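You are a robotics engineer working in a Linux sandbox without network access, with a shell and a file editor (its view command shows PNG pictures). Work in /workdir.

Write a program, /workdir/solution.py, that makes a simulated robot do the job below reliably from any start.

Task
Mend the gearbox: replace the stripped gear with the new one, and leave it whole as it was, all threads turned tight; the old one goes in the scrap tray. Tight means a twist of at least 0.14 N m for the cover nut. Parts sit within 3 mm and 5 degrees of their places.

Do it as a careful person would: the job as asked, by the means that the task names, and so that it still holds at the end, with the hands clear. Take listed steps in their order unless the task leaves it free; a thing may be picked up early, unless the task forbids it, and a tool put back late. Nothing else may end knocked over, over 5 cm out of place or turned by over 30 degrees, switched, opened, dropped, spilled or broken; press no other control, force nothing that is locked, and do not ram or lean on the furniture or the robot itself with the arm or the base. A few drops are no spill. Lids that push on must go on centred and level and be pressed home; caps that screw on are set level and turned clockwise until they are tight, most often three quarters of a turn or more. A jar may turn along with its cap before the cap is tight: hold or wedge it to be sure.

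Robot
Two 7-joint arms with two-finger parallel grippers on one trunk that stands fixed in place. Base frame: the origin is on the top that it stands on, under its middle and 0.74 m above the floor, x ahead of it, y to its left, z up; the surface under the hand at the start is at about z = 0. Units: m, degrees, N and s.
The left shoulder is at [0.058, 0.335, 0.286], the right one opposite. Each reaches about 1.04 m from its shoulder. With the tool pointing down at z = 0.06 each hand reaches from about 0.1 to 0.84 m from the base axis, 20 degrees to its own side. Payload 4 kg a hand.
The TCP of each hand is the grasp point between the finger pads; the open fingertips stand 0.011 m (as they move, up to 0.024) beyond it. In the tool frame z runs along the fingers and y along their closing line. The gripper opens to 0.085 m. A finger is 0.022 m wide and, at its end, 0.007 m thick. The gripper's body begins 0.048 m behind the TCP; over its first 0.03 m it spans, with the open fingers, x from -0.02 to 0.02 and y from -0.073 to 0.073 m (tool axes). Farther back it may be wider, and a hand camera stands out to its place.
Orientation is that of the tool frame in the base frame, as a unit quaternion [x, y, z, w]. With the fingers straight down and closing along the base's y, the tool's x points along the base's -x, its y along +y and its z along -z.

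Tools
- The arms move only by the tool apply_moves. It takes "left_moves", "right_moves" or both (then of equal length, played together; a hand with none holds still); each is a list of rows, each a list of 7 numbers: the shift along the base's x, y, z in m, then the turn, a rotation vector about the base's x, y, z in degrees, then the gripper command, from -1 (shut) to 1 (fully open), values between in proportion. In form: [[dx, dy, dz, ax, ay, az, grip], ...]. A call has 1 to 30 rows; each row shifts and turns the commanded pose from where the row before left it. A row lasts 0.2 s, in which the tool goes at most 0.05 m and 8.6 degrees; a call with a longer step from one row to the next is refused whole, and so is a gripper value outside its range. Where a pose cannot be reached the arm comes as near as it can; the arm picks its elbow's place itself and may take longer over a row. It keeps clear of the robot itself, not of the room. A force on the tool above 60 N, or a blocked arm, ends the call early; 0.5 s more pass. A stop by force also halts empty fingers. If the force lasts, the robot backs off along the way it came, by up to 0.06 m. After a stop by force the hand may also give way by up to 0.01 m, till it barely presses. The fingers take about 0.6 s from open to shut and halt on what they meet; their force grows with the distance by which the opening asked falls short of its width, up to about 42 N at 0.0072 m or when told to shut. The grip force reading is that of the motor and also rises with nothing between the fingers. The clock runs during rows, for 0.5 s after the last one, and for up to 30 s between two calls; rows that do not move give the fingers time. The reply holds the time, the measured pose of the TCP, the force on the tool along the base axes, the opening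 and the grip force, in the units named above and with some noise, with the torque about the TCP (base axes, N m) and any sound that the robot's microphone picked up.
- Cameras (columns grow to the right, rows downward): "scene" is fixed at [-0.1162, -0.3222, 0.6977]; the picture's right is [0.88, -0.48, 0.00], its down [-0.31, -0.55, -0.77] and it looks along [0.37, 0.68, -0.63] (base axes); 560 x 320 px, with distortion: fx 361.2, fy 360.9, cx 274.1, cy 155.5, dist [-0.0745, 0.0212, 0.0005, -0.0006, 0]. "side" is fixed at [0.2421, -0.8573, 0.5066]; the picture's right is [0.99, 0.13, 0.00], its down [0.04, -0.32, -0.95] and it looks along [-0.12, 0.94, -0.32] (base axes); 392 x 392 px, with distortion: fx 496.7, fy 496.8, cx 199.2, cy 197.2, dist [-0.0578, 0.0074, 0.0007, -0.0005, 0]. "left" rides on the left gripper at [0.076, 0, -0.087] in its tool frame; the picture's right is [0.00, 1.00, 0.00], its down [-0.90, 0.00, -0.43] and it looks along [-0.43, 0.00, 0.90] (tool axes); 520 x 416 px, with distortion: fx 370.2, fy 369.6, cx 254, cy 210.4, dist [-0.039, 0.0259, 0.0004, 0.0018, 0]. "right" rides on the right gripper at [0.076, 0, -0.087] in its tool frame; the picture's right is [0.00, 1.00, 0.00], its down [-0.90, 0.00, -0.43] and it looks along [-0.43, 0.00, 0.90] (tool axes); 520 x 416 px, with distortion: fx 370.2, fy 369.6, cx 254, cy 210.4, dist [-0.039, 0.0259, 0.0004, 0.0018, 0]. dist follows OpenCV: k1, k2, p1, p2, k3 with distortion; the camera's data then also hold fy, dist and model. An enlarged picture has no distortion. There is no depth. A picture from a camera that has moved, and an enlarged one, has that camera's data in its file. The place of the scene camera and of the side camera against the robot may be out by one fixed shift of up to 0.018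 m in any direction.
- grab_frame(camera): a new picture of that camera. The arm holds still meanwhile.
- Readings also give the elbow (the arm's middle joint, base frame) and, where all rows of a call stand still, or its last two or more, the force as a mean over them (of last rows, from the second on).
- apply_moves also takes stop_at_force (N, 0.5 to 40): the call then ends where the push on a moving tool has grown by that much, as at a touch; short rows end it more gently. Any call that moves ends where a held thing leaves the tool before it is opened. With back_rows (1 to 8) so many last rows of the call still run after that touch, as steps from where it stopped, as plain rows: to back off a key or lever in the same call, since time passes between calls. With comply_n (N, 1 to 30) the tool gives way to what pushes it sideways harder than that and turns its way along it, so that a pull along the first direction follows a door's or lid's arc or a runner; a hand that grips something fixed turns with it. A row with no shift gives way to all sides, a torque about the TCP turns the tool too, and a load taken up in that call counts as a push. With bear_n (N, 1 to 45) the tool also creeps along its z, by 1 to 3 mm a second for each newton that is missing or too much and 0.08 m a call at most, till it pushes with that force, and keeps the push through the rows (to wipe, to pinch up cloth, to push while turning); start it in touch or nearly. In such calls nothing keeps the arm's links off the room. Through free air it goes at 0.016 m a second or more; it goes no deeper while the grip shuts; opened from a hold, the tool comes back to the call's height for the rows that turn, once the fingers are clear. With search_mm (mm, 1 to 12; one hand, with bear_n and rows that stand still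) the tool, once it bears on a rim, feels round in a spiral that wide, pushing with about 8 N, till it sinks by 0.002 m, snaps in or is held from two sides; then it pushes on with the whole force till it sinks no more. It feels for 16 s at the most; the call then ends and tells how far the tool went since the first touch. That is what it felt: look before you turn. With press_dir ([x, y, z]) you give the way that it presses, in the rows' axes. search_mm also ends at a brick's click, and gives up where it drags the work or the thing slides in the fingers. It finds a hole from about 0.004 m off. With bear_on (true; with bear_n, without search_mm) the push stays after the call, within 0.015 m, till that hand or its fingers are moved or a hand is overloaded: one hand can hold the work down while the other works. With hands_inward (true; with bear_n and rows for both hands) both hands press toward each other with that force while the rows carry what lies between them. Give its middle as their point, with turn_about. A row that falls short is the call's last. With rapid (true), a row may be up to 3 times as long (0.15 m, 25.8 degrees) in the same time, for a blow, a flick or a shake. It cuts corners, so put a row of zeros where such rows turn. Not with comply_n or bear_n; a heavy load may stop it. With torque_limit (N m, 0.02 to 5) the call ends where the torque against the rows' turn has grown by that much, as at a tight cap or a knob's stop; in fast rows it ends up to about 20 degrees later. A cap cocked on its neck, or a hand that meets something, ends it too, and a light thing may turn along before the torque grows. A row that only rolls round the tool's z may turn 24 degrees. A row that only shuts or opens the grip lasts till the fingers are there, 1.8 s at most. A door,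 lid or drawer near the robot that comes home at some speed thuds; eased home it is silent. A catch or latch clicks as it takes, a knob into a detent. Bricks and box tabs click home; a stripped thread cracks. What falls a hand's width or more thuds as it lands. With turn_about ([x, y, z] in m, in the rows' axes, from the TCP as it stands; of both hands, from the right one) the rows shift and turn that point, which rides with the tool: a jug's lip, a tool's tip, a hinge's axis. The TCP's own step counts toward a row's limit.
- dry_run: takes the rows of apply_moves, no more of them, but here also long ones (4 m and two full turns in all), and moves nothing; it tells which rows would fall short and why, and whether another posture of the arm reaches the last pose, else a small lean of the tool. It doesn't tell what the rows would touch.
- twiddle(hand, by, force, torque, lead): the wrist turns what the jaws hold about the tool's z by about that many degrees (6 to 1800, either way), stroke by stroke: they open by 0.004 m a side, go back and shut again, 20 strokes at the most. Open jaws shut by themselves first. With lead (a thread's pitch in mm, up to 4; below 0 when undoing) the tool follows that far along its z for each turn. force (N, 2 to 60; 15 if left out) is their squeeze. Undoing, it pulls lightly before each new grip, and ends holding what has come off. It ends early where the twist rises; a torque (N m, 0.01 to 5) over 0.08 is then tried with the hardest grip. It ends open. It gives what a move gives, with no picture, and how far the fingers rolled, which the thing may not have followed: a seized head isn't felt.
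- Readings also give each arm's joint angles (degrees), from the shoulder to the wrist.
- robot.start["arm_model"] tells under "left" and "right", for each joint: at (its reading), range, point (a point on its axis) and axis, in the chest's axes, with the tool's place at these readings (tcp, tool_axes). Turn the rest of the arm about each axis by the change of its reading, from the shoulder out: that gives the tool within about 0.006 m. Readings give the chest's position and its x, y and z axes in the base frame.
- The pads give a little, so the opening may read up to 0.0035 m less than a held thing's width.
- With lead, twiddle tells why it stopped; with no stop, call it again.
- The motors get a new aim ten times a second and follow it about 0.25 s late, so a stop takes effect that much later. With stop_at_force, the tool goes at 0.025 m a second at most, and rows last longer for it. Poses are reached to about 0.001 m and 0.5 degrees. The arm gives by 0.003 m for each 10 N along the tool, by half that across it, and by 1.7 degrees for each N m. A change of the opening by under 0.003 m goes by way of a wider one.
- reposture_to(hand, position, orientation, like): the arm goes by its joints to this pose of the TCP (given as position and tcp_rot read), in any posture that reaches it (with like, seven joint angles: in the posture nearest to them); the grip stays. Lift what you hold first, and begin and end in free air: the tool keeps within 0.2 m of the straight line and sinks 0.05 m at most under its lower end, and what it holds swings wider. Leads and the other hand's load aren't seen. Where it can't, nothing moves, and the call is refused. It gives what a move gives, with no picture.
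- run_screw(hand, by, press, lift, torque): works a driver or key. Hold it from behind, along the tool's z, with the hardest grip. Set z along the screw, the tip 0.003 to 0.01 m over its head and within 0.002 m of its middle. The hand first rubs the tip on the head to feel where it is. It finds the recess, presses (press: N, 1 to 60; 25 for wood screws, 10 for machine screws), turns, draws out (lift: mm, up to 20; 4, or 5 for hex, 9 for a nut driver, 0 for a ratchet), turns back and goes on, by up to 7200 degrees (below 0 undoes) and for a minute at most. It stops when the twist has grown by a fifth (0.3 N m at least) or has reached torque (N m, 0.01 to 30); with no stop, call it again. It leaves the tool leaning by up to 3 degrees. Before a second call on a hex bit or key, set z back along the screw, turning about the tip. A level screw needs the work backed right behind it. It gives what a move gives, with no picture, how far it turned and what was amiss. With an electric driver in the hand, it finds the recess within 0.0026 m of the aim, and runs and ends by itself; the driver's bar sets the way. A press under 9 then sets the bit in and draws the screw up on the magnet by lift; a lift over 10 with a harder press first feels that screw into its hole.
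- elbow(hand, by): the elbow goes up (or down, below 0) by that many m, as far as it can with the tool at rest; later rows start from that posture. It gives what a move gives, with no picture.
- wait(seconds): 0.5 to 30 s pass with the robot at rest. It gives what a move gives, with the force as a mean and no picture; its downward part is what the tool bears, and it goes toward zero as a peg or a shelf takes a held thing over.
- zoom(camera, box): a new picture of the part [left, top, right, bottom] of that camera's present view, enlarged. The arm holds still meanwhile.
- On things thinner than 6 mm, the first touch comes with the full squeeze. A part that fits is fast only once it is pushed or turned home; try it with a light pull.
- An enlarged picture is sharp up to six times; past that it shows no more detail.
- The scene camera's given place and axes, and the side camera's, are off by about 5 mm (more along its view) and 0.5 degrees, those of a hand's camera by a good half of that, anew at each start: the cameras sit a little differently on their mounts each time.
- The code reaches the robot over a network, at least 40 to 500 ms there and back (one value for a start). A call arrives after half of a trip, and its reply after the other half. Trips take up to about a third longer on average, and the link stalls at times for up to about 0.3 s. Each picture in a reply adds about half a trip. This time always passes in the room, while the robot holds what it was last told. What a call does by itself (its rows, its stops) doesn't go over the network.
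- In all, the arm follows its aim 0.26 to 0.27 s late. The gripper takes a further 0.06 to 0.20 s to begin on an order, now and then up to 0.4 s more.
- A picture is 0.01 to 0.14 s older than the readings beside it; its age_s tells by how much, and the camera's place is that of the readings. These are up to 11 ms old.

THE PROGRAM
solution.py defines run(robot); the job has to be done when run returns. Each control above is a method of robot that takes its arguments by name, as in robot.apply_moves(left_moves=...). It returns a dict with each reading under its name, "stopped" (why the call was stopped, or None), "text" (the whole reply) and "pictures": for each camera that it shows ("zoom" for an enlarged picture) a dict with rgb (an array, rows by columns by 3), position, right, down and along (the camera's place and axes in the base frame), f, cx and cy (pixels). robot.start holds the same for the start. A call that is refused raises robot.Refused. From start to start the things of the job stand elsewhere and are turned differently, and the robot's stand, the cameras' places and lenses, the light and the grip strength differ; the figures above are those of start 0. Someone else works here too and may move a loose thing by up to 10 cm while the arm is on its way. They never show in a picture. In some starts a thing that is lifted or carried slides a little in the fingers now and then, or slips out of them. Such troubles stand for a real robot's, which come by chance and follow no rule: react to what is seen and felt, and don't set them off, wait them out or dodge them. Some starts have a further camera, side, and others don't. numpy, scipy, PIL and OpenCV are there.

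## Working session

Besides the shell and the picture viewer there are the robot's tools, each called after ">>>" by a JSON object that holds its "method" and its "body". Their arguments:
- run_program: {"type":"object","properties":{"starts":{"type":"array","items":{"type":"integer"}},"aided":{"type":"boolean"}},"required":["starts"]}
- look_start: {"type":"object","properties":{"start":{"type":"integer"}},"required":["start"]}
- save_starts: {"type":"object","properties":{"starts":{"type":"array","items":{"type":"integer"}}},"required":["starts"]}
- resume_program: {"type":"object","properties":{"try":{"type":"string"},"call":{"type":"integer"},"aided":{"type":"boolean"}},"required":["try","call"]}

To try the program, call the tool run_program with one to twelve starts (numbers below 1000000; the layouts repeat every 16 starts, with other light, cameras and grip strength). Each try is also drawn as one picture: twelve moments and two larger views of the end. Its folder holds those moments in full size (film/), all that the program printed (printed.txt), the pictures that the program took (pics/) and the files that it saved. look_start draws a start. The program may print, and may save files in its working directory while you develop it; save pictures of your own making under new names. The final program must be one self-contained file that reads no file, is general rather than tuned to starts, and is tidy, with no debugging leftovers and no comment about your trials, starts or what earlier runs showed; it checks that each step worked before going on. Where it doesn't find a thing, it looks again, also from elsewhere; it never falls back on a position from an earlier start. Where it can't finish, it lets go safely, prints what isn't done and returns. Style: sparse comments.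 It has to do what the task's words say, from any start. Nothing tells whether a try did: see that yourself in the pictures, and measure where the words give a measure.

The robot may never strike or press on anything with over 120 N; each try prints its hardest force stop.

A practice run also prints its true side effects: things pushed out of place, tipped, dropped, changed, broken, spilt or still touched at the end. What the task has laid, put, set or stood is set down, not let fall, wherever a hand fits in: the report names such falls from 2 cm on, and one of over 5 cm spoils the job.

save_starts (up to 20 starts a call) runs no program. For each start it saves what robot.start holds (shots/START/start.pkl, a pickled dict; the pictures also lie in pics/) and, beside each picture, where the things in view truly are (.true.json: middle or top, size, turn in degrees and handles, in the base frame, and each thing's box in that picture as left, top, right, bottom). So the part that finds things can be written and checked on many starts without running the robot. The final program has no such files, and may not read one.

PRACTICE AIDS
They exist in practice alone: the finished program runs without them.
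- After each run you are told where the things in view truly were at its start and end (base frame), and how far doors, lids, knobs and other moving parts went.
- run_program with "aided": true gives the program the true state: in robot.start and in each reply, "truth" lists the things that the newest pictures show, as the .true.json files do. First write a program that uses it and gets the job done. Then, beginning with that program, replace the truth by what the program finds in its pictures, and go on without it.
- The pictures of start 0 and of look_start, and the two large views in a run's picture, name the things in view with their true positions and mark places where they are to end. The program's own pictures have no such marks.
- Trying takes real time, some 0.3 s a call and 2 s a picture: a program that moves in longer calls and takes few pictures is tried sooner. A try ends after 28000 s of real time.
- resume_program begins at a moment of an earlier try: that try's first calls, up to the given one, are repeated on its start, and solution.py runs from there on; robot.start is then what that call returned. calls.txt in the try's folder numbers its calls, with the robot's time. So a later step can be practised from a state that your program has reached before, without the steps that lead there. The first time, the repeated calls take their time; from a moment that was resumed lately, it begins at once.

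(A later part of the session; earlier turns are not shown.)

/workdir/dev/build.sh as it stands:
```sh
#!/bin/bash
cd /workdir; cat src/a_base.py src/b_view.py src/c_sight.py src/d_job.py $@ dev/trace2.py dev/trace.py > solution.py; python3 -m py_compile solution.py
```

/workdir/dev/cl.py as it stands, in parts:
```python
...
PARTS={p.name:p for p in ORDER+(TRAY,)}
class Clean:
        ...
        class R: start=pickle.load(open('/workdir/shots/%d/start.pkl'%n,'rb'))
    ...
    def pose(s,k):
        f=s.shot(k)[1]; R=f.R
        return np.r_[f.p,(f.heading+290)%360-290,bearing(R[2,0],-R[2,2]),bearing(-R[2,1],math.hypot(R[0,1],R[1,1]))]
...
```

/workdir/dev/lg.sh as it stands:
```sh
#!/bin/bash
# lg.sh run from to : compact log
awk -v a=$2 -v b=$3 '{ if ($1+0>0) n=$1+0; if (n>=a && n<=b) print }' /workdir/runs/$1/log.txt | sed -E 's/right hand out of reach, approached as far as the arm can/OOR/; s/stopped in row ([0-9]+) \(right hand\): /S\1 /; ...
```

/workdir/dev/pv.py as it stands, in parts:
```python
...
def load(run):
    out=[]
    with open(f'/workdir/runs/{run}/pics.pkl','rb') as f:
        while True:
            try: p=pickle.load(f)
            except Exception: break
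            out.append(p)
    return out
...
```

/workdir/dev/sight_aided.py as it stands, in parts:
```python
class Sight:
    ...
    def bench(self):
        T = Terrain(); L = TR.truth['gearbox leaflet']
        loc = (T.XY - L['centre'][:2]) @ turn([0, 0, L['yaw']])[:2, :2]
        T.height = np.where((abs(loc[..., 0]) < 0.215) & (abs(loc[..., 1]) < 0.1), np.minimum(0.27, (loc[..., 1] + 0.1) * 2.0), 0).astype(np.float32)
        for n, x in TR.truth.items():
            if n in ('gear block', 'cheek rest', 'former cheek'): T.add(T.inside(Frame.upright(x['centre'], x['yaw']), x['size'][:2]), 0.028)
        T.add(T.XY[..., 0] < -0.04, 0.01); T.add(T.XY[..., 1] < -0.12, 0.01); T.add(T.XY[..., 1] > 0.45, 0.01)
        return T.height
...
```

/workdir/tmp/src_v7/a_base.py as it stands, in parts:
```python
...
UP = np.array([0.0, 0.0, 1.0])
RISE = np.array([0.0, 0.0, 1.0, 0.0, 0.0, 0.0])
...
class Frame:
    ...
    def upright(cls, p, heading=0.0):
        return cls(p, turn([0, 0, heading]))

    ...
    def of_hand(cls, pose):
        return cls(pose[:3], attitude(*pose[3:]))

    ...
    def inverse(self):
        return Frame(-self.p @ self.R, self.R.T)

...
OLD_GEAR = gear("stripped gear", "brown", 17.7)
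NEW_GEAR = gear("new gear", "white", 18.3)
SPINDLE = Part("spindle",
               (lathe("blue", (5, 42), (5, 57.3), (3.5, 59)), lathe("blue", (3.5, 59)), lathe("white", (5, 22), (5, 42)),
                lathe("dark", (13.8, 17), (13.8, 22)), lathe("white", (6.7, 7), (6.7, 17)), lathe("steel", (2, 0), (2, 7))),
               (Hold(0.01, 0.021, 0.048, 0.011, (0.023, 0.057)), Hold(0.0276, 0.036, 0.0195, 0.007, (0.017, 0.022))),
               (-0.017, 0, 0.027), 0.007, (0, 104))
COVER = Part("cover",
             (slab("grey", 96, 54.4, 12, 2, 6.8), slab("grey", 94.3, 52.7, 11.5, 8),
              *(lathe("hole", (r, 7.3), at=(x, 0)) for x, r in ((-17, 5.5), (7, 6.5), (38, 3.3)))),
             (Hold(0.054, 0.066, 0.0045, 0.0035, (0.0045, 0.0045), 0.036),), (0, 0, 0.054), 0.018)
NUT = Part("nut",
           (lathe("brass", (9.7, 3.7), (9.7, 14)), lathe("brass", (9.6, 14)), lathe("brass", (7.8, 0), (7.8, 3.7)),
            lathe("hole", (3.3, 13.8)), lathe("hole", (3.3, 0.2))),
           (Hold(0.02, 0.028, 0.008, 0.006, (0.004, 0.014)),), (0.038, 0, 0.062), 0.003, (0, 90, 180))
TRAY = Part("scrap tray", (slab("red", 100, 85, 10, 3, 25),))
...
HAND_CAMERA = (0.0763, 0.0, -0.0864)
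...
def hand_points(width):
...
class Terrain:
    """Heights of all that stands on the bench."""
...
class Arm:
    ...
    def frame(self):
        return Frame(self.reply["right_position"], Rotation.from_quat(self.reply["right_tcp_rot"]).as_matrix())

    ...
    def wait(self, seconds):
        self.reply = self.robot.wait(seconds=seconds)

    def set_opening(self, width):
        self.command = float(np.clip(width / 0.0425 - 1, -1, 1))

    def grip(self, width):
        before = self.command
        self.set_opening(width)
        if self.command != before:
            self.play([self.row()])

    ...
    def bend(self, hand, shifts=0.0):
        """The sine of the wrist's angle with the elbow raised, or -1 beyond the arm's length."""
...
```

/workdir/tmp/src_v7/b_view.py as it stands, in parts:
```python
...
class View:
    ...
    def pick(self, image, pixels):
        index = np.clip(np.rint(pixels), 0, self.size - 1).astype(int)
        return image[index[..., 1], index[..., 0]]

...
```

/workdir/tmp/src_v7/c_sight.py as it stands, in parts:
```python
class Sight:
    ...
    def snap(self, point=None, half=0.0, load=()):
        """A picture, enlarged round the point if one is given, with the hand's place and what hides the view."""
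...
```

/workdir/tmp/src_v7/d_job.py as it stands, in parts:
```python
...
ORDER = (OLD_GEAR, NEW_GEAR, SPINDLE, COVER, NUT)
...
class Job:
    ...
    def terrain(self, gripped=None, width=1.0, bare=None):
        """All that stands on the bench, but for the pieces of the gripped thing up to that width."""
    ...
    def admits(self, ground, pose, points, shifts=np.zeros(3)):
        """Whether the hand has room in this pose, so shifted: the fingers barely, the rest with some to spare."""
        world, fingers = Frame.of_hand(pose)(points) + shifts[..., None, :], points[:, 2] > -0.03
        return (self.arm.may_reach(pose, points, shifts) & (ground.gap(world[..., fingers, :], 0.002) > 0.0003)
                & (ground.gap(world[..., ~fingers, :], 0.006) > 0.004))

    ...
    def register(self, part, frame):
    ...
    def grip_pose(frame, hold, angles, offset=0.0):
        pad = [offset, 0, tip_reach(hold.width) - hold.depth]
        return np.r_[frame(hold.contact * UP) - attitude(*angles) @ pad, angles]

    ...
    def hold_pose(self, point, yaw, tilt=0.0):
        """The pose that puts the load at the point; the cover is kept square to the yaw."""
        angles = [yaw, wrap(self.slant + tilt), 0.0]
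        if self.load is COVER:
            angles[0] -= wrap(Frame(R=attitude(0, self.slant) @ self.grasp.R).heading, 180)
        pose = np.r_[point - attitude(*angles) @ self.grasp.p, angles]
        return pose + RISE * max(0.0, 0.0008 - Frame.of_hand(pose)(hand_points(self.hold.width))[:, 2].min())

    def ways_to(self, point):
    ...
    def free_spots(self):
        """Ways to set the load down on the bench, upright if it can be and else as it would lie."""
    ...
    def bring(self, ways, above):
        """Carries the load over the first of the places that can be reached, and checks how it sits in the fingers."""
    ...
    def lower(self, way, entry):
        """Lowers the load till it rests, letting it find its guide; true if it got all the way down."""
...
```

```bash
cd /workdir && cat > dev/u2.py <<'E'
exec(open('/workdir/dev/cl.py').read())
c=Clean('058_start135'); job=c.job; s=c.sight
for k in c.ns:
    if 340<k<1430 and 'zoom' in c.files[k]:
        p=c.pose(k)
        if p[2]<0.115 and (abs(p[4])>3 or p[2]<0.09): print(k,np.round(p[:3]*1000).astype(int),np.round(p[3:]).astype(int))
E
python3 dev/u2.py; grep "^#" runs/059_start124/log.txt | sed -n '/TROUBLE/,$p' | cut -c1-170 | head -120
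```

```text
# chart scrap tray [('0.51 0.60', 'at [166.0, -0.9, 14.0] t0 h-79.8'), ('0.51 0.60', 'at [166.0, -0.9, 14.0] t0 h-79.8')]
# chart new gear [('0.42 0.69', 'at [82.8, 101.3, 24.0] t0 h-138.5'), ('0.15 0.52', 'at [297.2, 214.9, 24.0] t0 h135.3')]
box [ 0.158  0.19  -0.   ] 89.85945959740295 0.6454115509986877
355 [159 190  75] [-270    0    0]
360 [ 59 200  72] [-210    0    0]
369 [ 58 200  51] [-210    0    0]
379 [159 171  89] [-240   -1    0]
439 [ 42 137  57] [ 28 -15   0]
444 [ 49 141  28] [ 28 -14   0]
450 [ 14 131  76] [-60  -2   0]
460 [ 15 132  55] [-60  -3   0]
495 [159 197  76] [-255   -1    0]
512 [166   1  88] [-255    0    0]
515 [ 81 101  82] [-255    0    0]
521 [ 84 100  54] [-255    0    0]
554 [ 13 132  56] [-60  -5   0]
559 [ 15 131  26] [-60  -5   0]
567 [131  86  76] [-210   -6    0]
576 [129  85  57] [-210   -6    0]
606 [147  74  50] [-211  -35    0]
611 [134  83  26] [-210  -35    0]
619 [247 -83  98] [-240   69    0]
628 [247 -84  82] [-240   68    0]
655 [225 -44  57] [-59 -15   0]
663 [227 -50  27] [-59 -15   0]
670 [226 289  77] [-60 -15   0]
679 [227 288  55] [-60 -16   0]
709 [223 294  56] [-60  -5   0]
715 [225 292  26] [-60  -5   0]
727 [236 365  76] [30 -6  0]
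736 [234 366  56] [30 -7  0]
778 [255 360 115] [-270  -25    0]
788 [232 367  55] [30 -5  0]
793 [235 366  26] [30 -5  0]
801 [224 -78  76] [-60  -5   0]
810 [225 -79  57] [-61  -6   0]
836 [219 -70  53] [-61 -25   0]
841 [224 -80  27] [-62 -25   0]
848 [111 -86  78] [-150  -25    0]
857 [110 -85  58] [-150  -24    0]
884 [122 -79  55] [-150  -25    0]
892 [112 -86  27] [-150  -25    0]
899 [ 91 -25  76] [-150  -25    0]
908 [ 90 -25  55] [-150  -25    0]
938 [108 -17  50] [-151  -35    0]
943 [ 94 -24  27] [-149  -35    0]
949 [158 -79  78] [-90 -36   0]
957 [158 -76  58] [-90 -35   0]
983 [160 -72  54] [-90 -25   0]
987 [158 -84  27] [-90 -25   0]
994 [243  42  79] [-60 -25   0]
1003 [245  41  57] [-60 -25   0]
1029 [242  45  56] [-60 -15   0]
1035 [246  39  27] [-60 -15   0]
1042 [173  90  77] [-180  -15    0]
1052 [172  90  57] [-180  -16    0]
1082 [178  92  54] [-181   -5    0]
1090 [176  92  25] [-180   -5    0]
1097 [ -3 163  77] [-30  -5  -1]
1104 [ -4 162  56] [-30  -7   0]
1131 [ -6 165  56] [-30  -5   0]
1136 [ -3 164  26] [-30  -5   0]
1142 [-27 213  77] [-60  -5   0]
1151 [-28 212  57] [-60  -6   0]
1183 [-25 214  57] [-60  -5   0]
1188 [-27 212  26] [-60  -5   0]
1195 [-26 257  76] [60 -5  0]
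1203 [-28 257  57] [60 -5  0]
1254 [-16 206  87] [-90  25   0]
1256 [-16 206  87] [-90  25   0]
1276 [-16 259 115] [-270  -25    0]
1288 [-14 207  91] [-90  25   0]
1293 [ 34 226  89] [-45  25   0]
1303 [-28 255  56] [60 -5  0]
1307 [-27 258  26] [60 -5  0]
1311 [-25 259  71] [60 -5  0]
# TROUBLE the cover has slipped out
# == find cover
# lying 0.62 err [-0.3, -0.4, 0.0] t0/0
# watch 0.74 err [-0.2, -0.1, 0.0] t0/0
# velocity [0.0116, 0.0011, 0.0] 0.69 0.70
# inspect cover 0.75 err [-0.3, 0.1, 0.0] t0/0 
# == pick cover
# look cover 0.72 err [0.0, -0.3, -0.0] t0/0
# held cover 0.72 err [0.3, -0.5, 0.0] t0/0 change [0.3, 0.2, 0.0]
# == seat cover
# TROUBLE the cover has slipped out
# == find cover
# lying 0.62 err [-1.3, -1.4, 0.0] t1/180
# watch 0.75 err [-0.6, -0.9, 0.0] t0/180
# velocity [-0.003, 0.0004, 0.0] 0.72 0.72
# inspect cover 0.73 err [-0.6, -0.7, 0.0] t0/180 
# == pick cover
# TROUBLE the cover had to be drawn into the open
# == find cover
# lying 0.66 err [-0.2, -1.5, 0.0] t1/180
# watch 0.73 err [-0.2, -1.2, 0.0] t1/180
# velocity [-0.0019, 0.0032, -0.0] 0.69 0.68
# inspect cover 0.74 err [-0.4, -0.9, 0.0] t0/180 
# == pick cover
# TROUBLE the cover is out of reach
# == find cover
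# lying 0.67 err [-0.9, -1.1, 0.0] t0/180
# watch 0.75 err [-0.6, -1.1, 0.0] t0/180
# velocity [0.0287, -0.0042, 0.0] 0.71 0.71
# inspect cover 0.76 err [-0.3, -0.9, 0.0] t1/180 
# == pick cover
# TROUBLE the cover is out of reach
# == find cover
# lying 0.65 err [-0.0, -0.9, 0.0] t0/180
# watch 0.70 err [-0.1, -0.8, 0.0] t0/180
# velocity [-0.0059, -0.0022, 0.0] 0.66 0.67
# inspect cover 0.73 err [-0.3, -0.8, 0.0] t0/180 
# == pick cover
# TROUBLE the cover is out of reach
# == find cover
# lying 0.65 err [-0.5, -1.2, 0.0] t1/180
# watch 0.73 err [-0.3, -1.2, 0.0] t1/180
# velocity [-0.0035, 0.0029, -0.0] 0.68 0.67
# inspect cover 0.73 err [-0.5, -0.9, 0.0] t0/180 
# == pick cover
# TROUBLE the cover is out of reach
# == find cover
# lying 0.65 err [-0.4, -1.0, 0.0] t0/180
# watch 0.71 err [-0.3, -0.8, 0.0] t0/180
# velocity [-0.0054, 0.0033, -0.0] 0.67 0.67
# inspect cover 0.70 err [-0.2, -0.9, 0.0] t1/180 
# == pick cover
# TROUBLE the cover is out of reach
# == find cover
# lying 0.64 err [-0.2, -0.6, 0.0] t1/180
# watch 0.72 err [-0.4, -0.9, 0.0] t1/180
# velocity [-0.0012, 0.0075, 0.0] 0.68 0.68
# inspect cover 0.72 err [-0.2, -0.8, 0.0] t0/180 
# == pick cover
# TROUBLE the cover is out of reach
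# == find cover
# lying 0.66 err [-0.4, -1.4, 0.0] t1/180
# watch 0.73 err [-0.2, -1.0, 0.0] t1/180
# velocity [-0.0282, -0.0043, 0.0] 0.69 0.68
# inspect cover 0.71 err [-0.4, -0.9, 0.0] t0/180 
# == pick cover
# TROUBLE the cover is out of reach
# == find cover
# lying 0.65 err [-0.4, -0.9, 0.0] t0/180
# watch 0.70 err [0.1, -0.7, 0.0] t0/180
# velocity [-0.0075, 0.0214, 0.0] 0.67 0.67
# inspect cover 0.72 err [-0.1, -0.8, 0.0] t1/180 
# == pick cover
# TROUBLE the cover is out of reach
# == find cover
# lying 0.65 err [-0.5, -1.0, 0.0] t1/180
# watch 0.73 err [-0.3, -1.4, 0.0] t1/180
# velocity [-0.0009, -0.0024, -0.0] 0.68 0.69
# inspect cover 0.74 err [-0.4, -0.9, 0.0] t1/180 
# == pick cover
# TROUBLE the cover is out of reach
# == find cover
# lying 0.65 err [-0.5, -0.9, 0.0] t0/180
# watch 0.71 err [-0.1, -0.6, 0.0] t0/180
# velocity [-0.0071, -0.0043, -0.0] 0.67 0.67
# inspect cover 0.72 err [-0.1, -0.7, 0.0] t1/180 
# == pick cover
# TROUBLE the cover is out of reach
# == find cover
# lying 0.65 err [-0.7, -0.9, 0.0] t1/180
# watch 0.72 err [-0.5, -0.5, 0.0] t1/180
# velocity [0.0074, 0.0041, 0.0] 0.68 0.68
# inspect cover 0.72 err [-0.2, -0.8, 0.0] t1/180 
# == pick cover
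# TROUBLE the cover is out of reach
# == find cover
# lying 0.65 err [-0.4, -1.3, 0.0] t1/180
# watch 0.73 err [-0.2, -1.0, 0.0] t1/180
# velocity [0.0035, -0.0041, 0.0] 0.68 0.68
# inspect cover 0.74 err [-0.4, -1.0, 0.0] t1/180 
# == pick cover
# TROUBLE the cover is out of reach
# Traceback (most recent call last):
```

```bash
cd /workdir && cat > dev/u3.py <<'E'
exec(open('/workdir/dev/cl.py').read())
c=Clean('058_start135'); job=c.job; s=c.sight
job.register(COVER,Frame.upright([0.058,0.199,0],150)); job.register(NUT,Frame([0.22,0.091,0])); job.register(OLD_GEAR,Frame([0.166,0,0.004]))
job.places[NEW_GEAR]=job.box*Frame(NEW_GEAR.seat)
job.load=SPINDLE; job.hold=SPINDLE.holds[0]; job.arm.reply['right_grip_width']=0.01
g=job.terrain(); fingers=np.vstack([hand_points(job.hold.opening),hand_points(job.hold.width)])
for slant in (-69,-59,-49,-39,39,59,69,79,89,99):
    job.grasp=Frame.of_hand(job.grip_pose(Frame(),job.hold,(0,slant,0))).inverse()
    for name,pt in (('box',job.box(SPINDLE.seat)),('cover',job.places[COVER]((0.038,0,0.001)))):
        ok=[(int(round(w[1])),round(float(job.arm.bend(Frame.of_hand(job.hold_pose(*w)))),1)) for w in job.ways_to(pt) if job.admits(g,job.hold_pose(*w)+0.001*RISE,fingers)]
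        print(slant,name,sorted(ok))
E
python3 dev/u3.py; dev/lg.sh 059_start124 262 330 200 | grep -v "^[0-9]* dry" | head -70
```

```text
# chart scrap tray [('0.51 0.60', 'at [166.0, -0.9, 14.0] t0 h-79.8'), ('0.51 0.60', 'at [166.0, -0.9, 14.0] t0 h-79.8')]
# chart new gear [('0.42 0.69', 'at [82.8, 101.3, 24.0] t0 h-138.5'), ('0.15 0.52', 'at [297.2, 214.9, 24.0] t0 h135.3')]
box [ 0.158  0.19  -0.   ] 89.85945959740295 0.6454115509986877
-69 box []
-69 cover []
-59 box []
-59 cover []
-49 box [(-225, 0.2)]
-49 cover []
-39 box [(-225, 0.3), (-135, 0.9), (-120, 0.9), (-105, 0.9), (-90, 0.9)]
-39 cover [(-210, 0.3), (45, 0.2)]
39 box [(-285, 0.9), (-270, 0.9), (-45, 0.3), (45, 0.9), (60, 0.9), (75, 0.9)]
39 cover [(-210, 0.9), (-195, 0.9), (-180, 0.8), (-165, 0.6), (-150, 0.4), (-135, 0.2), (-30, 0.3), (-15, 0.5)]
59 box []
59 cover [(-30, 0.1), (-15, 0.4)]
69 box []
69 cover []
79 box []
79 cover []
89 box []
89 cover []
99 box []
99 cover []
262 app13 t437.9 [86.1 185.5 118.5] y-195.9 l-0.2 F[0.2, 0.4, 0.6] M[0.01, 0.01, 0.0] w0.4 g34  E[6, -7, 61] cover[59, 201, 4] y-16 t0 S8 the held thing left the tool
# TROUBLE the cover has slipped out
263 app8 t440.3 [84.3 185.8 153.5] y-195.9 l-0.2 F[1.0, 0.8, 0.1] M[0.02, 0.01, 0.0] w0.4 g34 stop=10 E[6, -8, 63] 
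# == find cover
264 app1 t442.0 [84.1 185.6 153.4] y-195.9 l-0.3 F[-0.5, -0.1, -0.8] M[-0.03, -0.02, 0.0] w85.2 g0  E[6, -8, 63] 
266 app4 t443.9 [56.4 183.4 209.9] y-180.1 l0.1 F[-0.6, 0.3, -0.3] M[-0.02, 0.0, -0.02] w85.2 g0  E[5, -11, 64] 
267 pic around cover
# lying 0.62 err [-0.3, -0.4, 0.0] t0/0
269 app5 t447.0 [28.8 201.7 104.3] y-179.8 l-0.2 F[0.6, 0.5, 0.7] M[-0.04, 0.0, 0.0] w85.2 g0  E[4, -5, 61] 
270 pic inspect cover
271 wai t448.6 [28.9 202.1 104.1] y-179.8 l-0.2 F[0.5, -0.7, 0.7] M[0.01, 0.0, 0.01] w85.2 g0 seco=0.5 E[4, -5, 61] 
272 pic inspect cover
273 wai t451.3 [28.9 202.1 104.0] y-179.8 l-0.2 F[0.7, 0.2, 0.1] M[-0.01, -0.04, 0.02] w85.2 g0 seco=1.5 E[4, -5, 61] 
274 pic inspect cover
# watch 0.74 err [-0.2, -0.1, 0.0] t0/0
# velocity [0.0116, 0.0011, 0.0] 0.69 0.70
276 app2 t453.4 [29.3 200.4 105.1] y-179.8 l-0.2 F[-0.1, -0.5, 0.3] M[0.01, 0.03, 0.0] w85.2 g0  E[4, -5, 60] 
277 pic inspect cover
279 app13 t457.4 [57.7 170.8 106.5] y-90.3 l0.4 F[0.4, 0.0, 0.1] M[0.0, 0.02, -0.02] w85.2 g0  E[12, -7, 61] 
280 pic inspect cover
  ...8 dry
289 app13 t463.2 [89.2 201.1 105.6] y0.0 l0.1 F[-1.3, -0.6, 0.0] M[0.03, -0.01, 0.04] w85.2 g0  E[21, -5, 57] 
290 pic inspect cover
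# inspect cover 0.75 err [-0.3, 0.1, 0.0] t0/0 
# == pick cover
291 app1 t466.0 [89.1 201.0 105.3] y-0.2 l-0.0 F[0.3, -0.2, 0.3] M[0.02, 0.02, -0.03] w66.3 g0  E[21, -5, 57] 
  ...4 dry
296 app11 t470.2 [129.6 169.2 110.5] y-78.6 l-0.2 F[0.4, 0.3, -0.5] M[0.0, -0.01, -0.03] w66.3 g0  E[17, -8, 61] 
297 app12 t473.5 [177.0 130.0 109.4] y-172.5 l-0.1 F[-0.4, -0.3, -0.3] M[0.06, 0.08, 0.03] w66.3 g0  E[12, -10, 63] forme[125, -192, 20] y-90 t0 
298 app11 t476.4 [57.7 200.9 72.4] y-196.1 l-0.1 F[-0.3, 0.4, -0.2] M[0.02, 0.03, -0.02] w66.3 g0  E[4, -4, 59] forme[213, -192, 20] y-88 t0 
299 app5 t478.2 [59.0 201.7 51.1] y-196.1 l-0.2 F[-0.7, -0.5, -0.3] M[0.03, -0.01, 0.05] w66.3 g0 stop=4 E[4, -3, 58] 
300 pic look cover
# look cover 0.72 err [0.0, -0.3, -0.0] t0/0
301 app1 t479.7 [58.6 201.0 50.1] y-196.1 l0.3 F[0.2, 0.4, -0.7] M[0.0, 0.04, -0.04] w66.3 g0  E[4, -2, 58] 
302 app6 t481.7 [59.4 200.7 21.2] y-196.6 l-0.1 F[0.7, -0.1, -0.1] M[0.01, 0.0, -0.01] w66.3 g0 stop=4 E[4, -1, 56] 
303 app1 t483.6 [59.5 200.7 21.4] y-196.6 l-0.2 F[-0.1, 0.3, -0.9] M[0.03, 0.03, -0.02] w54.2 g42  E[4, -1, 56] 
304 pic held cover
# held cover 0.72 err [0.3, -0.5, 0.0] t0/0 change [0.3, 0.2, 0.0]
305 app2 t485.2 [60.0 201.3 26.0] y-196.6 l-0.2 F[0.5, 0.0, -1.5] M[0.0, -0.02, 0.03] w54.2 g41 stop=10 E[4, -1, 56] cover[60, 201, 8] y-16 t0 
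306 app2 t486.5 [59.8 201.3 32.2] y-196.6 l-0.3 F[-0.5, 0.0, -0.1] M[0.03, -0.02, -0.02] w54.2 g41 stop=5 E[4, -2, 57] cover[59, 201, 15] y-16 t0 
# == seat cover
308 app13 t490.2 [189.8 119.1 139.2] y-196.4 l0.1 F[-0.3, 0.2, 0.5] M[0.02, -0.01, 0.0] w54.2 g42  E[11, -11, 65] cover[189, 119, 122] y-16 t0 forme[125, -192, 20] y-90 t0 
309 rep t493.1 [190.1 119.2 139.4] y-196.4 l0.3 F[0.8, 0.5, -0.6] M[0.02, -0.01, 0.02] w54.2 g41  E[11, -11, 65] cover[190, 119, 122] y-16 t1 
311 app11 t496.1 [167.8 168.0 127.0] y-248.1 l0.1 F[0.0, 0.3, 0.3] M[0.01, 0.03, 0.03] w0.2 g33  E[6, -7, 62] cover[249, 179, 17] y-92 t150 forme[213, -192, 20] y-88 t0 S10 the held thing left the too
# TROUBLE the cover has slipped out
312 app8 t498.4 [167.9 168.0 162.0] y-248.0 l0.1 F[-0.1, 0.3, -0.9] M[0.03, 0.04, 0.0] w0.2 g34 stop=10 E[6, -8, 62] cover[228, 180, 4] y-93 t180 
# == find cover
313 app1 t500.1 [168.2 167.8 161.4] y-248.0 l0.1 F[0.0, 0.5, -0.5] M[0.01, 0.03, 0.02] w85.2 g0  E[6, -8, 62] 
315 app4 t502.1 [168.7 197.7 211.4] y-270.0 l-0.2 F[0.4, 0.3, -0.3] M[0.02, -0.01, -0.01] w85.2 g0  E[5, -8, 62] 
316 pic around cover
# lying 0.62 err [-1.3, -1.4, 0.0] t1/180
318 app6 t505.4 [224.6 209.2 104.2] y-269.8 l0.2 F[0.5, 1.2, 0.1] M[0.0, 0.01, 0.0] w85.2 g0  E[9, -2, 57] forme[125, -192, 20] y-90 t0 
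319 pic inspect cover
320 wai t507.0 [224.9 209.3 103.9] y-269.8 l0.1 F[-0.6, 0.8, 1.2] M[-0.01, 0.0, 0.01] w85.2 g0 seco=0.5 E[9, -2, 57] 
321 pic inspect cover
322 wai t509.6 [224.9 209.3 103.8] y-269.8 l0.1 F[-0.1, -0.1, 0.3] M[-0.01, 0.03, -0.02] w85.2 g0 seco=1.5 E[9, -2, 57] 
323 pic inspect cover
# watch 0.75 err [-0.6, -0.9, 0.0] t0/180
# velocity [-0.003, 0.0004, 0.0] 0.72 0.72
325 app2 t511.8 [226.6 208.2 104.8] y-269.8 l0.2 F[-0.6, 0.2, 0.0] M[0.01, 0.01, 0.0] w85.2 g0  E[9, -2, 57] 
326 pic inspect cover
328 app13 t515.8 [198.2 178.7 105.4] y-180.1 l-0.1 F[0.2, -0.3, 0.2] M[-0.03, 0.01, 0.03] w85.2 g0  E[13, -6, 60] 
329 pic inspect cover
```

```bash
cd /workdir && grep -h "^# inspect spindle" runs/*/log.txt | awk '{print $NF}' | sort | uniq -c | sort -k1nr | head -20; echo; grep -h "^# inspect .*gear" runs/*/log.txt | sed 's/printed//' | awk '{print $NF}' | cut -d/ -f2 | sort -n | uniq -c | tr '\n' ';'; echo; grep -l "TROUBLE.*slipped" runs/*/log.txt | while read f; do if ! grep -q "^# DROP" $f; then grep -B1 "TROUBLE.*slipped" $f | grep -v "^#" | grep -v '^--' | sed -E 's/F\[.*E\[[^]]*\]//' | cut -c1-150 | sed "s|^|${f:5:12} |"; fi; done
```

```text
     19 t104/103')]
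      9 t104/103
      6 t105/103')]
      5 t131/104')]
      4 t104/104
      4 t136/104')]
      3 t1/0
      3 t104/104')]
      2 t0/0
      2 t134/104')]
      1 t103/103')]
      1 t103/104
      1 t104/0
      1 t105/104')]
      1 t117/116
      1 t129/0')]
      1 t132/104')]
      1 t135/104')]
      1 t139/59')]
      1 t40/0

     13 0;     10 0')];     14 24')];     49 37;     54 37')];      1 75;     13 98')];      5 112;     33 112')];      1 127;
031_start5/l 68 app13 t88.9 [162.6 261.9 135.4] y-153.6 l0.9 F[-0.3, 0.3, -0.7] M[-0.02, 0.0, 0.01] w0.0 g33  nut[160, 277, 70] y-98 t0 stopped in row 5 (right han
032_start20/ 124 app10 t232.6 [221.3 -40.0 55.3] y-210.1 l-0.5 F[0.7, -1.3, 0.1] M[0.02, 0.02, -0.01] w0.0 g16 stop=4 cover[221, -37, 4] y-35 t0 stops so far: 1 | 
032_start20/ 161 app3 t275.6 [220.8 -38.0 31.7] y-214.7 l0.0 F[-0.7, 0.5, 1.5] M[-0.01, -0.02, 0.02] w0.2 g11 stop=10 cover[221, -36, 4] y-34 t0 stops so far: 1
032_start24/ 292 app5 t432.9 [0.4 237.1 117.6] y-270.3 l-0.2 F[-1.0, 0.2, -0.3] M[0.0, 0.01, -0.01] w0.0 g32  spind[1, 239, 31] y-94 t0 hardest press of base, trun
032_start25/ 322 app14 t424.2 [5.1 160.2 111.8] y-90.3 l-0.1 F[2.2, -0.1, 1.1] M[-0.03, 0.21, 0.01] w0.0 g21  cover[-2, 159, 4] y-91 t0 stopped in row 7 (right han
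035_start41/ 122 app17 t252.1 [219.1 -34.7 113.6] y-269.7 l-0.6 F[-0.5, 1.8, -0.1] M[-0.07, -0.02, -0.01] w0.0 g23  cover[227, -24, 4] y-80 t0 coil [384, -360, 133
040_start46/ 119 app10 t244.6 [180.9 137.7 112.9] y-263.1 l-0.5 F[1.4, 0.6, 0.4] M[0.02, 0.12, 0.04] w0.0 g8  cover[229, 151, 6] y-82 t0 stopped in row 6 (right ha
046_start68/ 124 app16 t266.7 [212.1 -26.6 111.4] y-270.3 l-0.5  cover[226, 33, 4] y-96 t0 stopped in row 14 (right hand): the held thing left the tool; the comman
046_start73/ 123 app17 t246.6 [175.6 125.2 113.1] y-247.3 l-0.1  cover[190, 96, 23] y-69 t24 stopped in row 6 (right hand): the held thing left the tool; the comma
047_start78/ 106 app10 t232.9 [83.6 124.6 106.8] y-118.9 l0.1  nut[113, 127, 10] y125 t90 forme[213, -192, 20] y-88 t0 stopped in row 10 (right hand): the held thi
059_start124 262 app13 t437.9 [86.1 185.5 118.5] y-195.9 l-0.2  cover[59, 201, 4] y-16 t0 stopped in row 8 (right hand): the held thing left the tool; the commande
059_start124 311 app11 t496.1 [167.8 168.0 127.0] y-248.1 l0.1  cover[249, 179, 17] y-92 t150 forme[213, -192, 20] y-88 t0 stopped in row 10 (right hand): the held
059_start135 164 app3 t270.3 [27.9 220.3 116.9] y-240.1 l-0.4  stopped in row 1 (right hand): the held thing left the tool; the commanded pose is now the measured 
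```

```bash
cd /workdir && grep "^#" runs/059_start135/log.txt | sed -n '/TROUBLE/,$p' | cut -c1-130 | head -60; cat dev/x4.py | head -40
```

```text
# TROUBLE the spindle has slipped out
# == find spindle
# lying 0.00 None
# lying 0.60 err [-0.0, 0.5, -1.5] t0/0
# watch 0.00 None
# inspect spindle 0.66 err [0.5, 0.2, -1.5] t0/0 
# == pick spindle
# look spindle 0.68 err [0.5, 0.1, -1.5] t0/0
# held spindle 0.68 err [0.4, -0.1, -1.5] t1/0 change [0.5, -0.0, 0.0]
# == put in cover
# held spindle 0.68 err [-0.1, -0.2, -1.5] t0/0 change [0.0, -0.1, 0.0]
# look cover 0.66 err [-0.2, -0.2, -0.0] t0/0
# short -0.9024
# look spindle 0.68 err [0.7, 0.2, -1.5] t0/0
# == pick stripped gear
# look stripped gear 0.69 err [0.1, -0.1, -0.0] t0/0
# held stripped gear 0.65 err [0.3, -0.0, -0.0] t0/1 change [-0.1, 0.1, 0.0]
# == put in scrap tray
# held stripped gear 0.63 err [0.2, -0.3, -0.2] t1/1 change [0.2, 0.1, 0.0]
# look scrap tray 0.85 err [0.2, 0.3, -0.5] t0/0
# short -0.0965
# look stripped gear 0.65 err [0.4, -0.4, 0.0] t0/0
# == pick new gear
# look new gear 0.61 err [0.1, 0.5, 0.0] t0/0
# held new gear 0.69 err [0.0, -0.0, -0.0] t0/0 change [0.5, -0.0, 0.0]
# == seat new gear
# held new gear 0.49 err [-0.0, -0.3, 0.0] t0/1 change [0.1, -0.0, 0.0]
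# short -0.0999
# look new gear 0.54 err [0.3, 0.0, -0.0] t0/0
# == pick spindle
# look spindle 0.68 err [0.7, 0.3, -1.5] t0/0
# held spindle 0.68 err [-0.4, -0.2, -1.5] t1/1 change [0.7, -0.1, 0.0]
# == seat spindle
# held spindle 0.64 err [0.2, -0.2, -0.8] t0/1 change [0.1, -0.1, 0.0]
# short -1.006
# look spindle 0.65 err [0.3, -0.6, -0.5] t1/0
# == pick cover
# look cover 0.71 err [0.6, 0.0, 0.0] t0/0
# held cover 0.71 err [1.1, 0.1, -0.0] t0/0 change [0.4, -0.2, 0.0]
# == seat cover
# held cover 0.69 err [0.5, -0.6, 0.1] t0/0 change [-0.2, -0.0, 0.0]
# short -0.1035
# look cover 0.60 err [0.2, -0.3, -0.0] t0/0
# == pick nut
# look nut 0.84 err [0.4, -0.1, 0.0] t0/0
# held nut 0.83 err [0.1, 0.1, -0.0] t0/0 change [-0.3, -0.1, 0.0]
# == seat nut
# held nut 0.79 err [0.5, 0.1, -0.6] t0/1 change [-0.1, -0.0, 0.0]
# short -0.301
# == tighten
# span -285 -90
# nut gap -0.4864 0.78 err [0.4, -0.4, -0.5] t0/0
# == slip
# twist 0.13
# twist 0.2
# twist 0.15
# twist 0.17
# twist 0.17
# look cover 0.58 err [-0.1, -0.1, -0.0] t0/0
# nut gap -0.6035 0.83 err [0.3, -0.3, -0.6] t0/0

_pick = Job.pick
def pick(self, part):
    if part is NEW_GEAR and not getattr(self, 'toppled', False):
        self.toppled = True; arm = self.arm
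        rng = np.random.default_rng(int(1e4 * TR.start['right_position'][0] + 1e5 * TR.start['left_position'][0]) + 7)
        home = self.places[part]; _pick(self, part); ground = self.terrain()
        for k in range(200):
            a = rng.uniform(0, 6.28); xy = home.p + rng.uniform(0.03, 0.1) * np.array([np.cos(a), np.sin(a), 0])
            if ground.under(xy, 0.026) > 0 or xy[0] < 0.02: continue
            lean = 80 if rng.random() < 0.7 and k < 150 else 30; yaw = rng.uniform(-290, 70)
            pose = np.r_[xy + [0, 0, 0.05], yaw, lean, 0]
            pose[2] += max(0, 0.008 - ground.gap(Frame.of_hand(pose)(self.body()), 0.006))
            if pose[2] < 0.075 and self.go(pose): break
        arm.grip(0.04); arm.wait(1); self.load = None; self.places[part] = home; self.parked.add(part)
        note('TOPPLED', arm.pose); arm.shift(0.06 * UP); self.retreat(); arm.wait(3)
    return _pick(self, part)
Job.pick = pick
```

```bash
cd /workdir && grep -l "t139/59" runs/*/log.txt; grep -h "spind\[[^]]*\] y[-0-9]* t5[0-9]" runs/*/log.txt | sed -E 's/.*(spind\[[^]]*\] y[-0-9]* t[0-9]*).*/\1/' | head; cat > dev/res.py <<'E'
# res.py run "{name: (x,y,z,heading) | 'seat'}" "[done]" "[parked]" "[missing]" -> dev/x3.py with restore(robot)
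exec(open('/workdir/dev/cl.py').read())
import base64,zlib
run=sys.argv[1]; c=Clean(run); job=c.job; s=c.sight
for k,v in eval(sys.argv[2]).items():
    job.register(PARTS[k], job.box*Frame(PARTS[k].seat) if v=='seat' else Frame.upright(v[:3],v[3]))
st0=pickle.load(open('/workdir/shots/%d/start.pkl'%(int(run.split('start')[1])%16),'rb'))
st=dict(bare=np.packbits(job.bare).tobytes(),box=(job.box.p.tolist(),job.box.R.tolist()),places={k.name:(v.p.tolist(),v.R.tolist()) for k,v in job.places.items()},
  done=eval(sys.argv[3]),parked=eval(sys.argv[4]),missing=eval(sys.argv[5]),mount=s.mount.tolist(),shift=s.shift.tolist(),bench=s.bench.tolist(),model=st0['arm_model'])
open('/workdir/dev/x3.py','w').write('''
import base64, zlib, pickle
ST = pickle.loads(zlib.decompress(base64.b64decode(%r)))
_Job = Job
def Job(robot):
    st = ST; P = {p.name: p for p in ORDER + (TRAY,)}
    robot.start = dict(robot._r.wait(seconds=0.5), arm_model=st['model'], pictures=robot._r.grab_frame(camera='right')['pictures']); robot.last = robot.start
    job = _Job(robot); job.arm.set_opening(job.arm.width)
    shift = robot.start['pictures']['right']['position'] - job.arm.frame(HAND_CAMERA); back = Frame(-shift * [1, 1, 0])
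    job.bare = np.unpackbits(np.frombuffer(st['bare'], np.uint8)).reshape(Terrain.SHAPE) > 0
    job.box = back * Frame(*st['box']); job.places = {P[k]: back * Frame(*v) for k, v in st['places'].items()}
    job.done = {P[k] for k in st['done']}; job.parked = {P[k] for k in st['parked']}; job.missing = [P[k] for k in st['missing']]
    job.sight.mount[:] = st['mount']; job.sight.shift = shift * [1, 1, 0]; job.sight.bench = np.array(st['bench'])
    job.hold = SPINDLE.holds[0]
    return job
'''%base64.b64encode(zlib.compress(pickle.dumps(st,2))).decode())
E
dev/lg.sh 059_start135 135 160 170 | grep -v " dry"
```

```text
runs/035_start34/log.txt
spind[148, 169, 53] y-86 t59
spind[148, 169, 53] y-87 t59
spind[147, 169, 91] y-86 t59
spind[238, 38, 83] y-103 t51
spind[188, 58, 23] y-104 t53
135 app1 t237.6 [59.6 199.8 71.4] y-209.9 l-0.3 F[0.3, -0.8, -0.5] M[0.01, 0.0, -0.01] w54.0 g29 stop=4 E[3, -4, 58] cover[60, 200, 54] y-30 t0 
136 pic held cover
# held cover 0.67 err [0.3, -0.4, -0.5] t0/0 change [0.3, -0.0, 0.0]
137 app10 t240.4 [59.9 201.1 25.0] y-209.4 l-0.3 F[0.5, -1.1, 0.0] M[0.0, 0.0, -0.01] w54.0 g29 stop=4 E[2, -1, 56] cover[60, 201, 7] y-30 t0 
138 app1 t241.2 [60.0 199.5 25.8] y-209.4 l-0.3 F[-0.5, -1.0, -1.0] M[-0.01, -0.01, 0.01] w54.0 g28  E[3, -2, 57] cover[60, 199, 8] y-30 t0 
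139 app1 t242.1 [59.1 199.2 24.1] y-209.4 l-0.3 F[-0.5, 0.3, -0.6] M[-0.02, 0.02, -0.04] w54.0 g29  E[3, -2, 56] cover[59, 199, 6] y-30 t0 
140 app1 t242.9 [58.8 199.9 24.4] y-209.4 l-0.3 F[-0.4, -0.6, 0.2] M[0.06, 0.0, 0.02] w54.0 g29  E[3, -1, 56] cover[59, 200, 7] y-30 t0 
141 app1 t243.7 [59.7 201.0 25.4] y-209.4 l-0.3 F[-0.1, 0.7, -0.2] M[-0.02, -0.02, 0.01] w54.0 g28  E[3, -2, 56] cover[60, 201, 8] y-30 t0 
142 app4 t245.3 [59.4 201.2 22.0] y-209.4 l-0.1 F[-0.3, -0.9, 0.3] M[0.04, -0.06, 0.02] w54.0 g28 stop=3 E[3, -1, 56] cover[60, 201, 4] y-30 t0 S4 force
# short 0.103
143 app1 t246.3 [59.4 201.3 21.9] y-209.4 l-0.1 F[0.9, 0.4, 0.4] M[-0.02, -0.03, -0.02] w66.3 g0  E[3, -1, 56] 
144 app3 t247.5 [60.8 200.7 51.8] y-209.3 l-0.1 F[-0.4, 0.0, 0.5] M[0.02, 0.02, -0.02] w66.3 g0  E[2, -3, 57] 
145 pic look cover
# look cover 0.72 err [0.7, -0.1, -0.0] t0/0
# == pick spindle
146 app1 t249.9 [60.9 200.5 51.0] y-209.4 l-0.1 F[-0.5, 0.3, -0.4] M[0.02, 0.02, 0.03] w21.0 g0  E[2, -3, 58] 
148 app7 t252.1 [160.0 174.1 117.9] y-240.0 l-0.1 F[-0.7, -0.5, 0.1] M[0.04, 0.02, 0.01] w21.0 g0  E[6, -6, 61] forme[37, -192, 20] y-92 t0 
149 pic look spindle
# look spindle 0.63 err [0.6, -0.5, -0.5] t1/0
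150 app1 t253.0 [161.1 173.0 119.8] y-240.2 l-0.5 F[-0.1, 0.2, 0.2] M[-0.03, 0.01, 0.0] w21.0 g0  E[6, -6, 61] 
151 app1 t253.8 [160.8 171.5 118.3] y-240.1 l-0.4 F[-0.1, 0.5, 1.2] M[-0.01, 0.0, 0.03] w21.0 g0  E[6, -6, 61] 
152 app7 t255.9 [160.4 171.3 87.6] y-240.1 l-0.3 F[-0.6, 0.1, 0.9] M[0.01, -0.04, -0.01] w21.0 g0 stop=4 E[6, -5, 60] 
153 app1 t256.7 [160.6 172.9 88.8] y-240.1 l-0.4 F[0.1, -0.3, 0.1] M[0.0, 0.02, 0.0] w21.0 g0  E[6, -5, 60] 
154 app1 t257.5 [162.1 172.8 89.3] y-240.1 l-0.4 F[-0.1, 0.6, 0.0] M[0.0, 0.01, -0.01] w21.0 g0  E[6, -5, 60] 
155 app1 t258.3 [160.2 171.7 88.5] y-240.1 l-0.3 F[-1.3, 0.0, 0.1] M[-0.01, 0.01, 0.01] w21.0 g0  E[6, -5, 60] 
156 app1 t259.1 [161.6 172.4 87.8] y-240.1 l-0.4 F[-0.5, 0.2, -0.7] M[0.0, -0.02, 0.02] w21.0 g0  E[6, -5, 60] 
157 app1 t260.1 [161.5 172.4 87.8] y-240.1 l-0.4 F[0.4, -0.4, -0.1] M[-0.01, 0.03, 0.0] w10.0 g29  E[6, -5, 60] spind[161, 173, 57] y-90 t1 
158 pic held spindle
# held spindle 0.64 err [0.5, -0.9, -0.5] t0/1 change [0.9, -0.0, 0.0]
159 app10 t262.9 [161.4 173.3 126.2] y-240.1 l-0.4 F[0.2, 0.2, 0.1] M[-0.04, 0.02, 0.01] w10.0 g29 stop=10 E[6, -6, 61] spind[161, 174, 95] y-90 t1 
# == put in cover
160 rep t265.5 [161.4 173.1 125.7] y-240.3 l-0.4 F[0.0, 0.3, 0.0] M[0.01, -0.02, 0.01] w10.0 g29  E[6, -6, 61] 
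```

```bash
cd /workdir && python3 dev/res.py 059_start135 "{'cover':(0.0585,0.2,0,150),'nut':(0.22,0.091,0,0)}" "[]" "['cover','nut','new gear']" "[]" && cat > dev/y1.py <<'E'

def work(self):
    arm = self.arm
    self.pick(SPINDLE)
    for tilt in (55, 58):
        object.__setattr__(SPINDLE, 'rests', (tilt,))
        way = self.bring(self.free_spots(), 0.05); print(way, self.slant)
        print(self.lower(way, 0), TR.truth['spindle']['tilt'])
        arm.grip(0.014); arm.wait(1); print(TR.truth['spindle']['tilt']); arm.grip(0.021); arm.wait(3); self.sight.snap(); print(TR.truth['spindle'])
        if TR.truth['spindle']['tilt'] > 80: break
        arm.shift(0.03 * UP); arm.wait(10); self.sight.snap(); print(TR.truth['spindle']); break
    self.load = None
Job.work = work
E
dev/build.sh dev/y1.py dev/x3.py
```

```text
# chart scrap tray [('0.48 0.60', 'at [165.4, -0.2, 14.0] t0 h-80.2'), ('0.48 0.60', 'at [165.4, -0.2, 14.0] t0 h-80.2')]
# chart new gear [('0.41 0.68', 'at [82.4, 101.4, 24.0] t0 h-149.7'), ('0.15 0.52', 'at [296.6, 212.6, 24.0] t0 h129.5')]
box [ 0.158  0.19  -0.   ] 89.80027306483294 0.6456891298294067
```

>>> {"method": "resume_program", "body": {"try": "059_start135", "call": 146, "aided": true}}

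```text
start 135: the program ran to its end; ended at 288 s after 31 calls; force stops 0; side effects: none; picture: runs/060_start135/film.png
truly, at the start (base frame, m): new gear middle [0.085, 0.101, 0.024], turned -32.0 degrees; clutch spindle middle [0.16, 0.173, 0.057], turned -90.0 degrees; gear cover middle [0.16, 0.19, 0.058], turned -90.0 degrees; cover nut middle [0.16, 0.228, 0.069], turned -90.0 degrees; stripped gear middle [0.16, 0.197, 0.046], turned -90.0 degrees; scrap tray top [0.168, -0.001, 0.004], turned -79.0 degrees; gearbox leaflet middle [0.379, 0.157, 0.133], turned -90.0 degrees; scrap tray middle [0.168, -0.001, 0.013], turned -79.0 degrees; former cheek middle [0.213, -0.192, 0.02], turned -88.0 degrees
truly, at the end (base frame, m): new gear middle [0.085, 0.101, 0.024], turned -32.0 degrees; clutch spindle middle [0.233, -0.068, 0.011], turned -169.0 degrees; gear cover middle [0.06, 0.201, 0.004], turned -30.0 degrees; cover nut middle [0.169, 0.091, 0.007], turned 61.0 degrees; stripped gear middle [0.16, 0.197, 0.046], turned -91.0 degrees; scrap tray top [0.168, -0.001, 0.004], turned -79.0 degrees; scrap tray middle [0.168, -0.001, 0.013], turned -79.0 degrees; former cheek middle [0.213, -0.192, 0.02], turned -88.0 degrees; former cheek middle [0.125, -0.192, 0.02], turned -90.0 degrees; cheek rest middle [0.125, -0.192, 0.009], turned -90.0 degrees; gearbox leaflet middle [0.379, 0.157, 0.133], turned -90.0 degrees; former cheek middle [0.037, -0.192, 0.02], turned -92.0 degrees; coil former leaflet middle [0.384, -0.36, 0.133], turned -90.0 degrees; gear block middle [0.17, 0.335, 0.009], turned -90.0 degrees
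(array([ 0.25     , -0.1      ,  0.0016383]), -240, 55) 0.0352493001979414
True 54
103
{'name': 'clutch spindle', 'centre': [0.233, -0.068, 0.011], 'size': [0.027, 0.027, 0.059], 'yaw': -169.0, 'tilt': 103, 'foot_top_z': [-0.014, 0.036]}
The gearbox is mended.
sim 288 s, real 40 s, 29 calls
```

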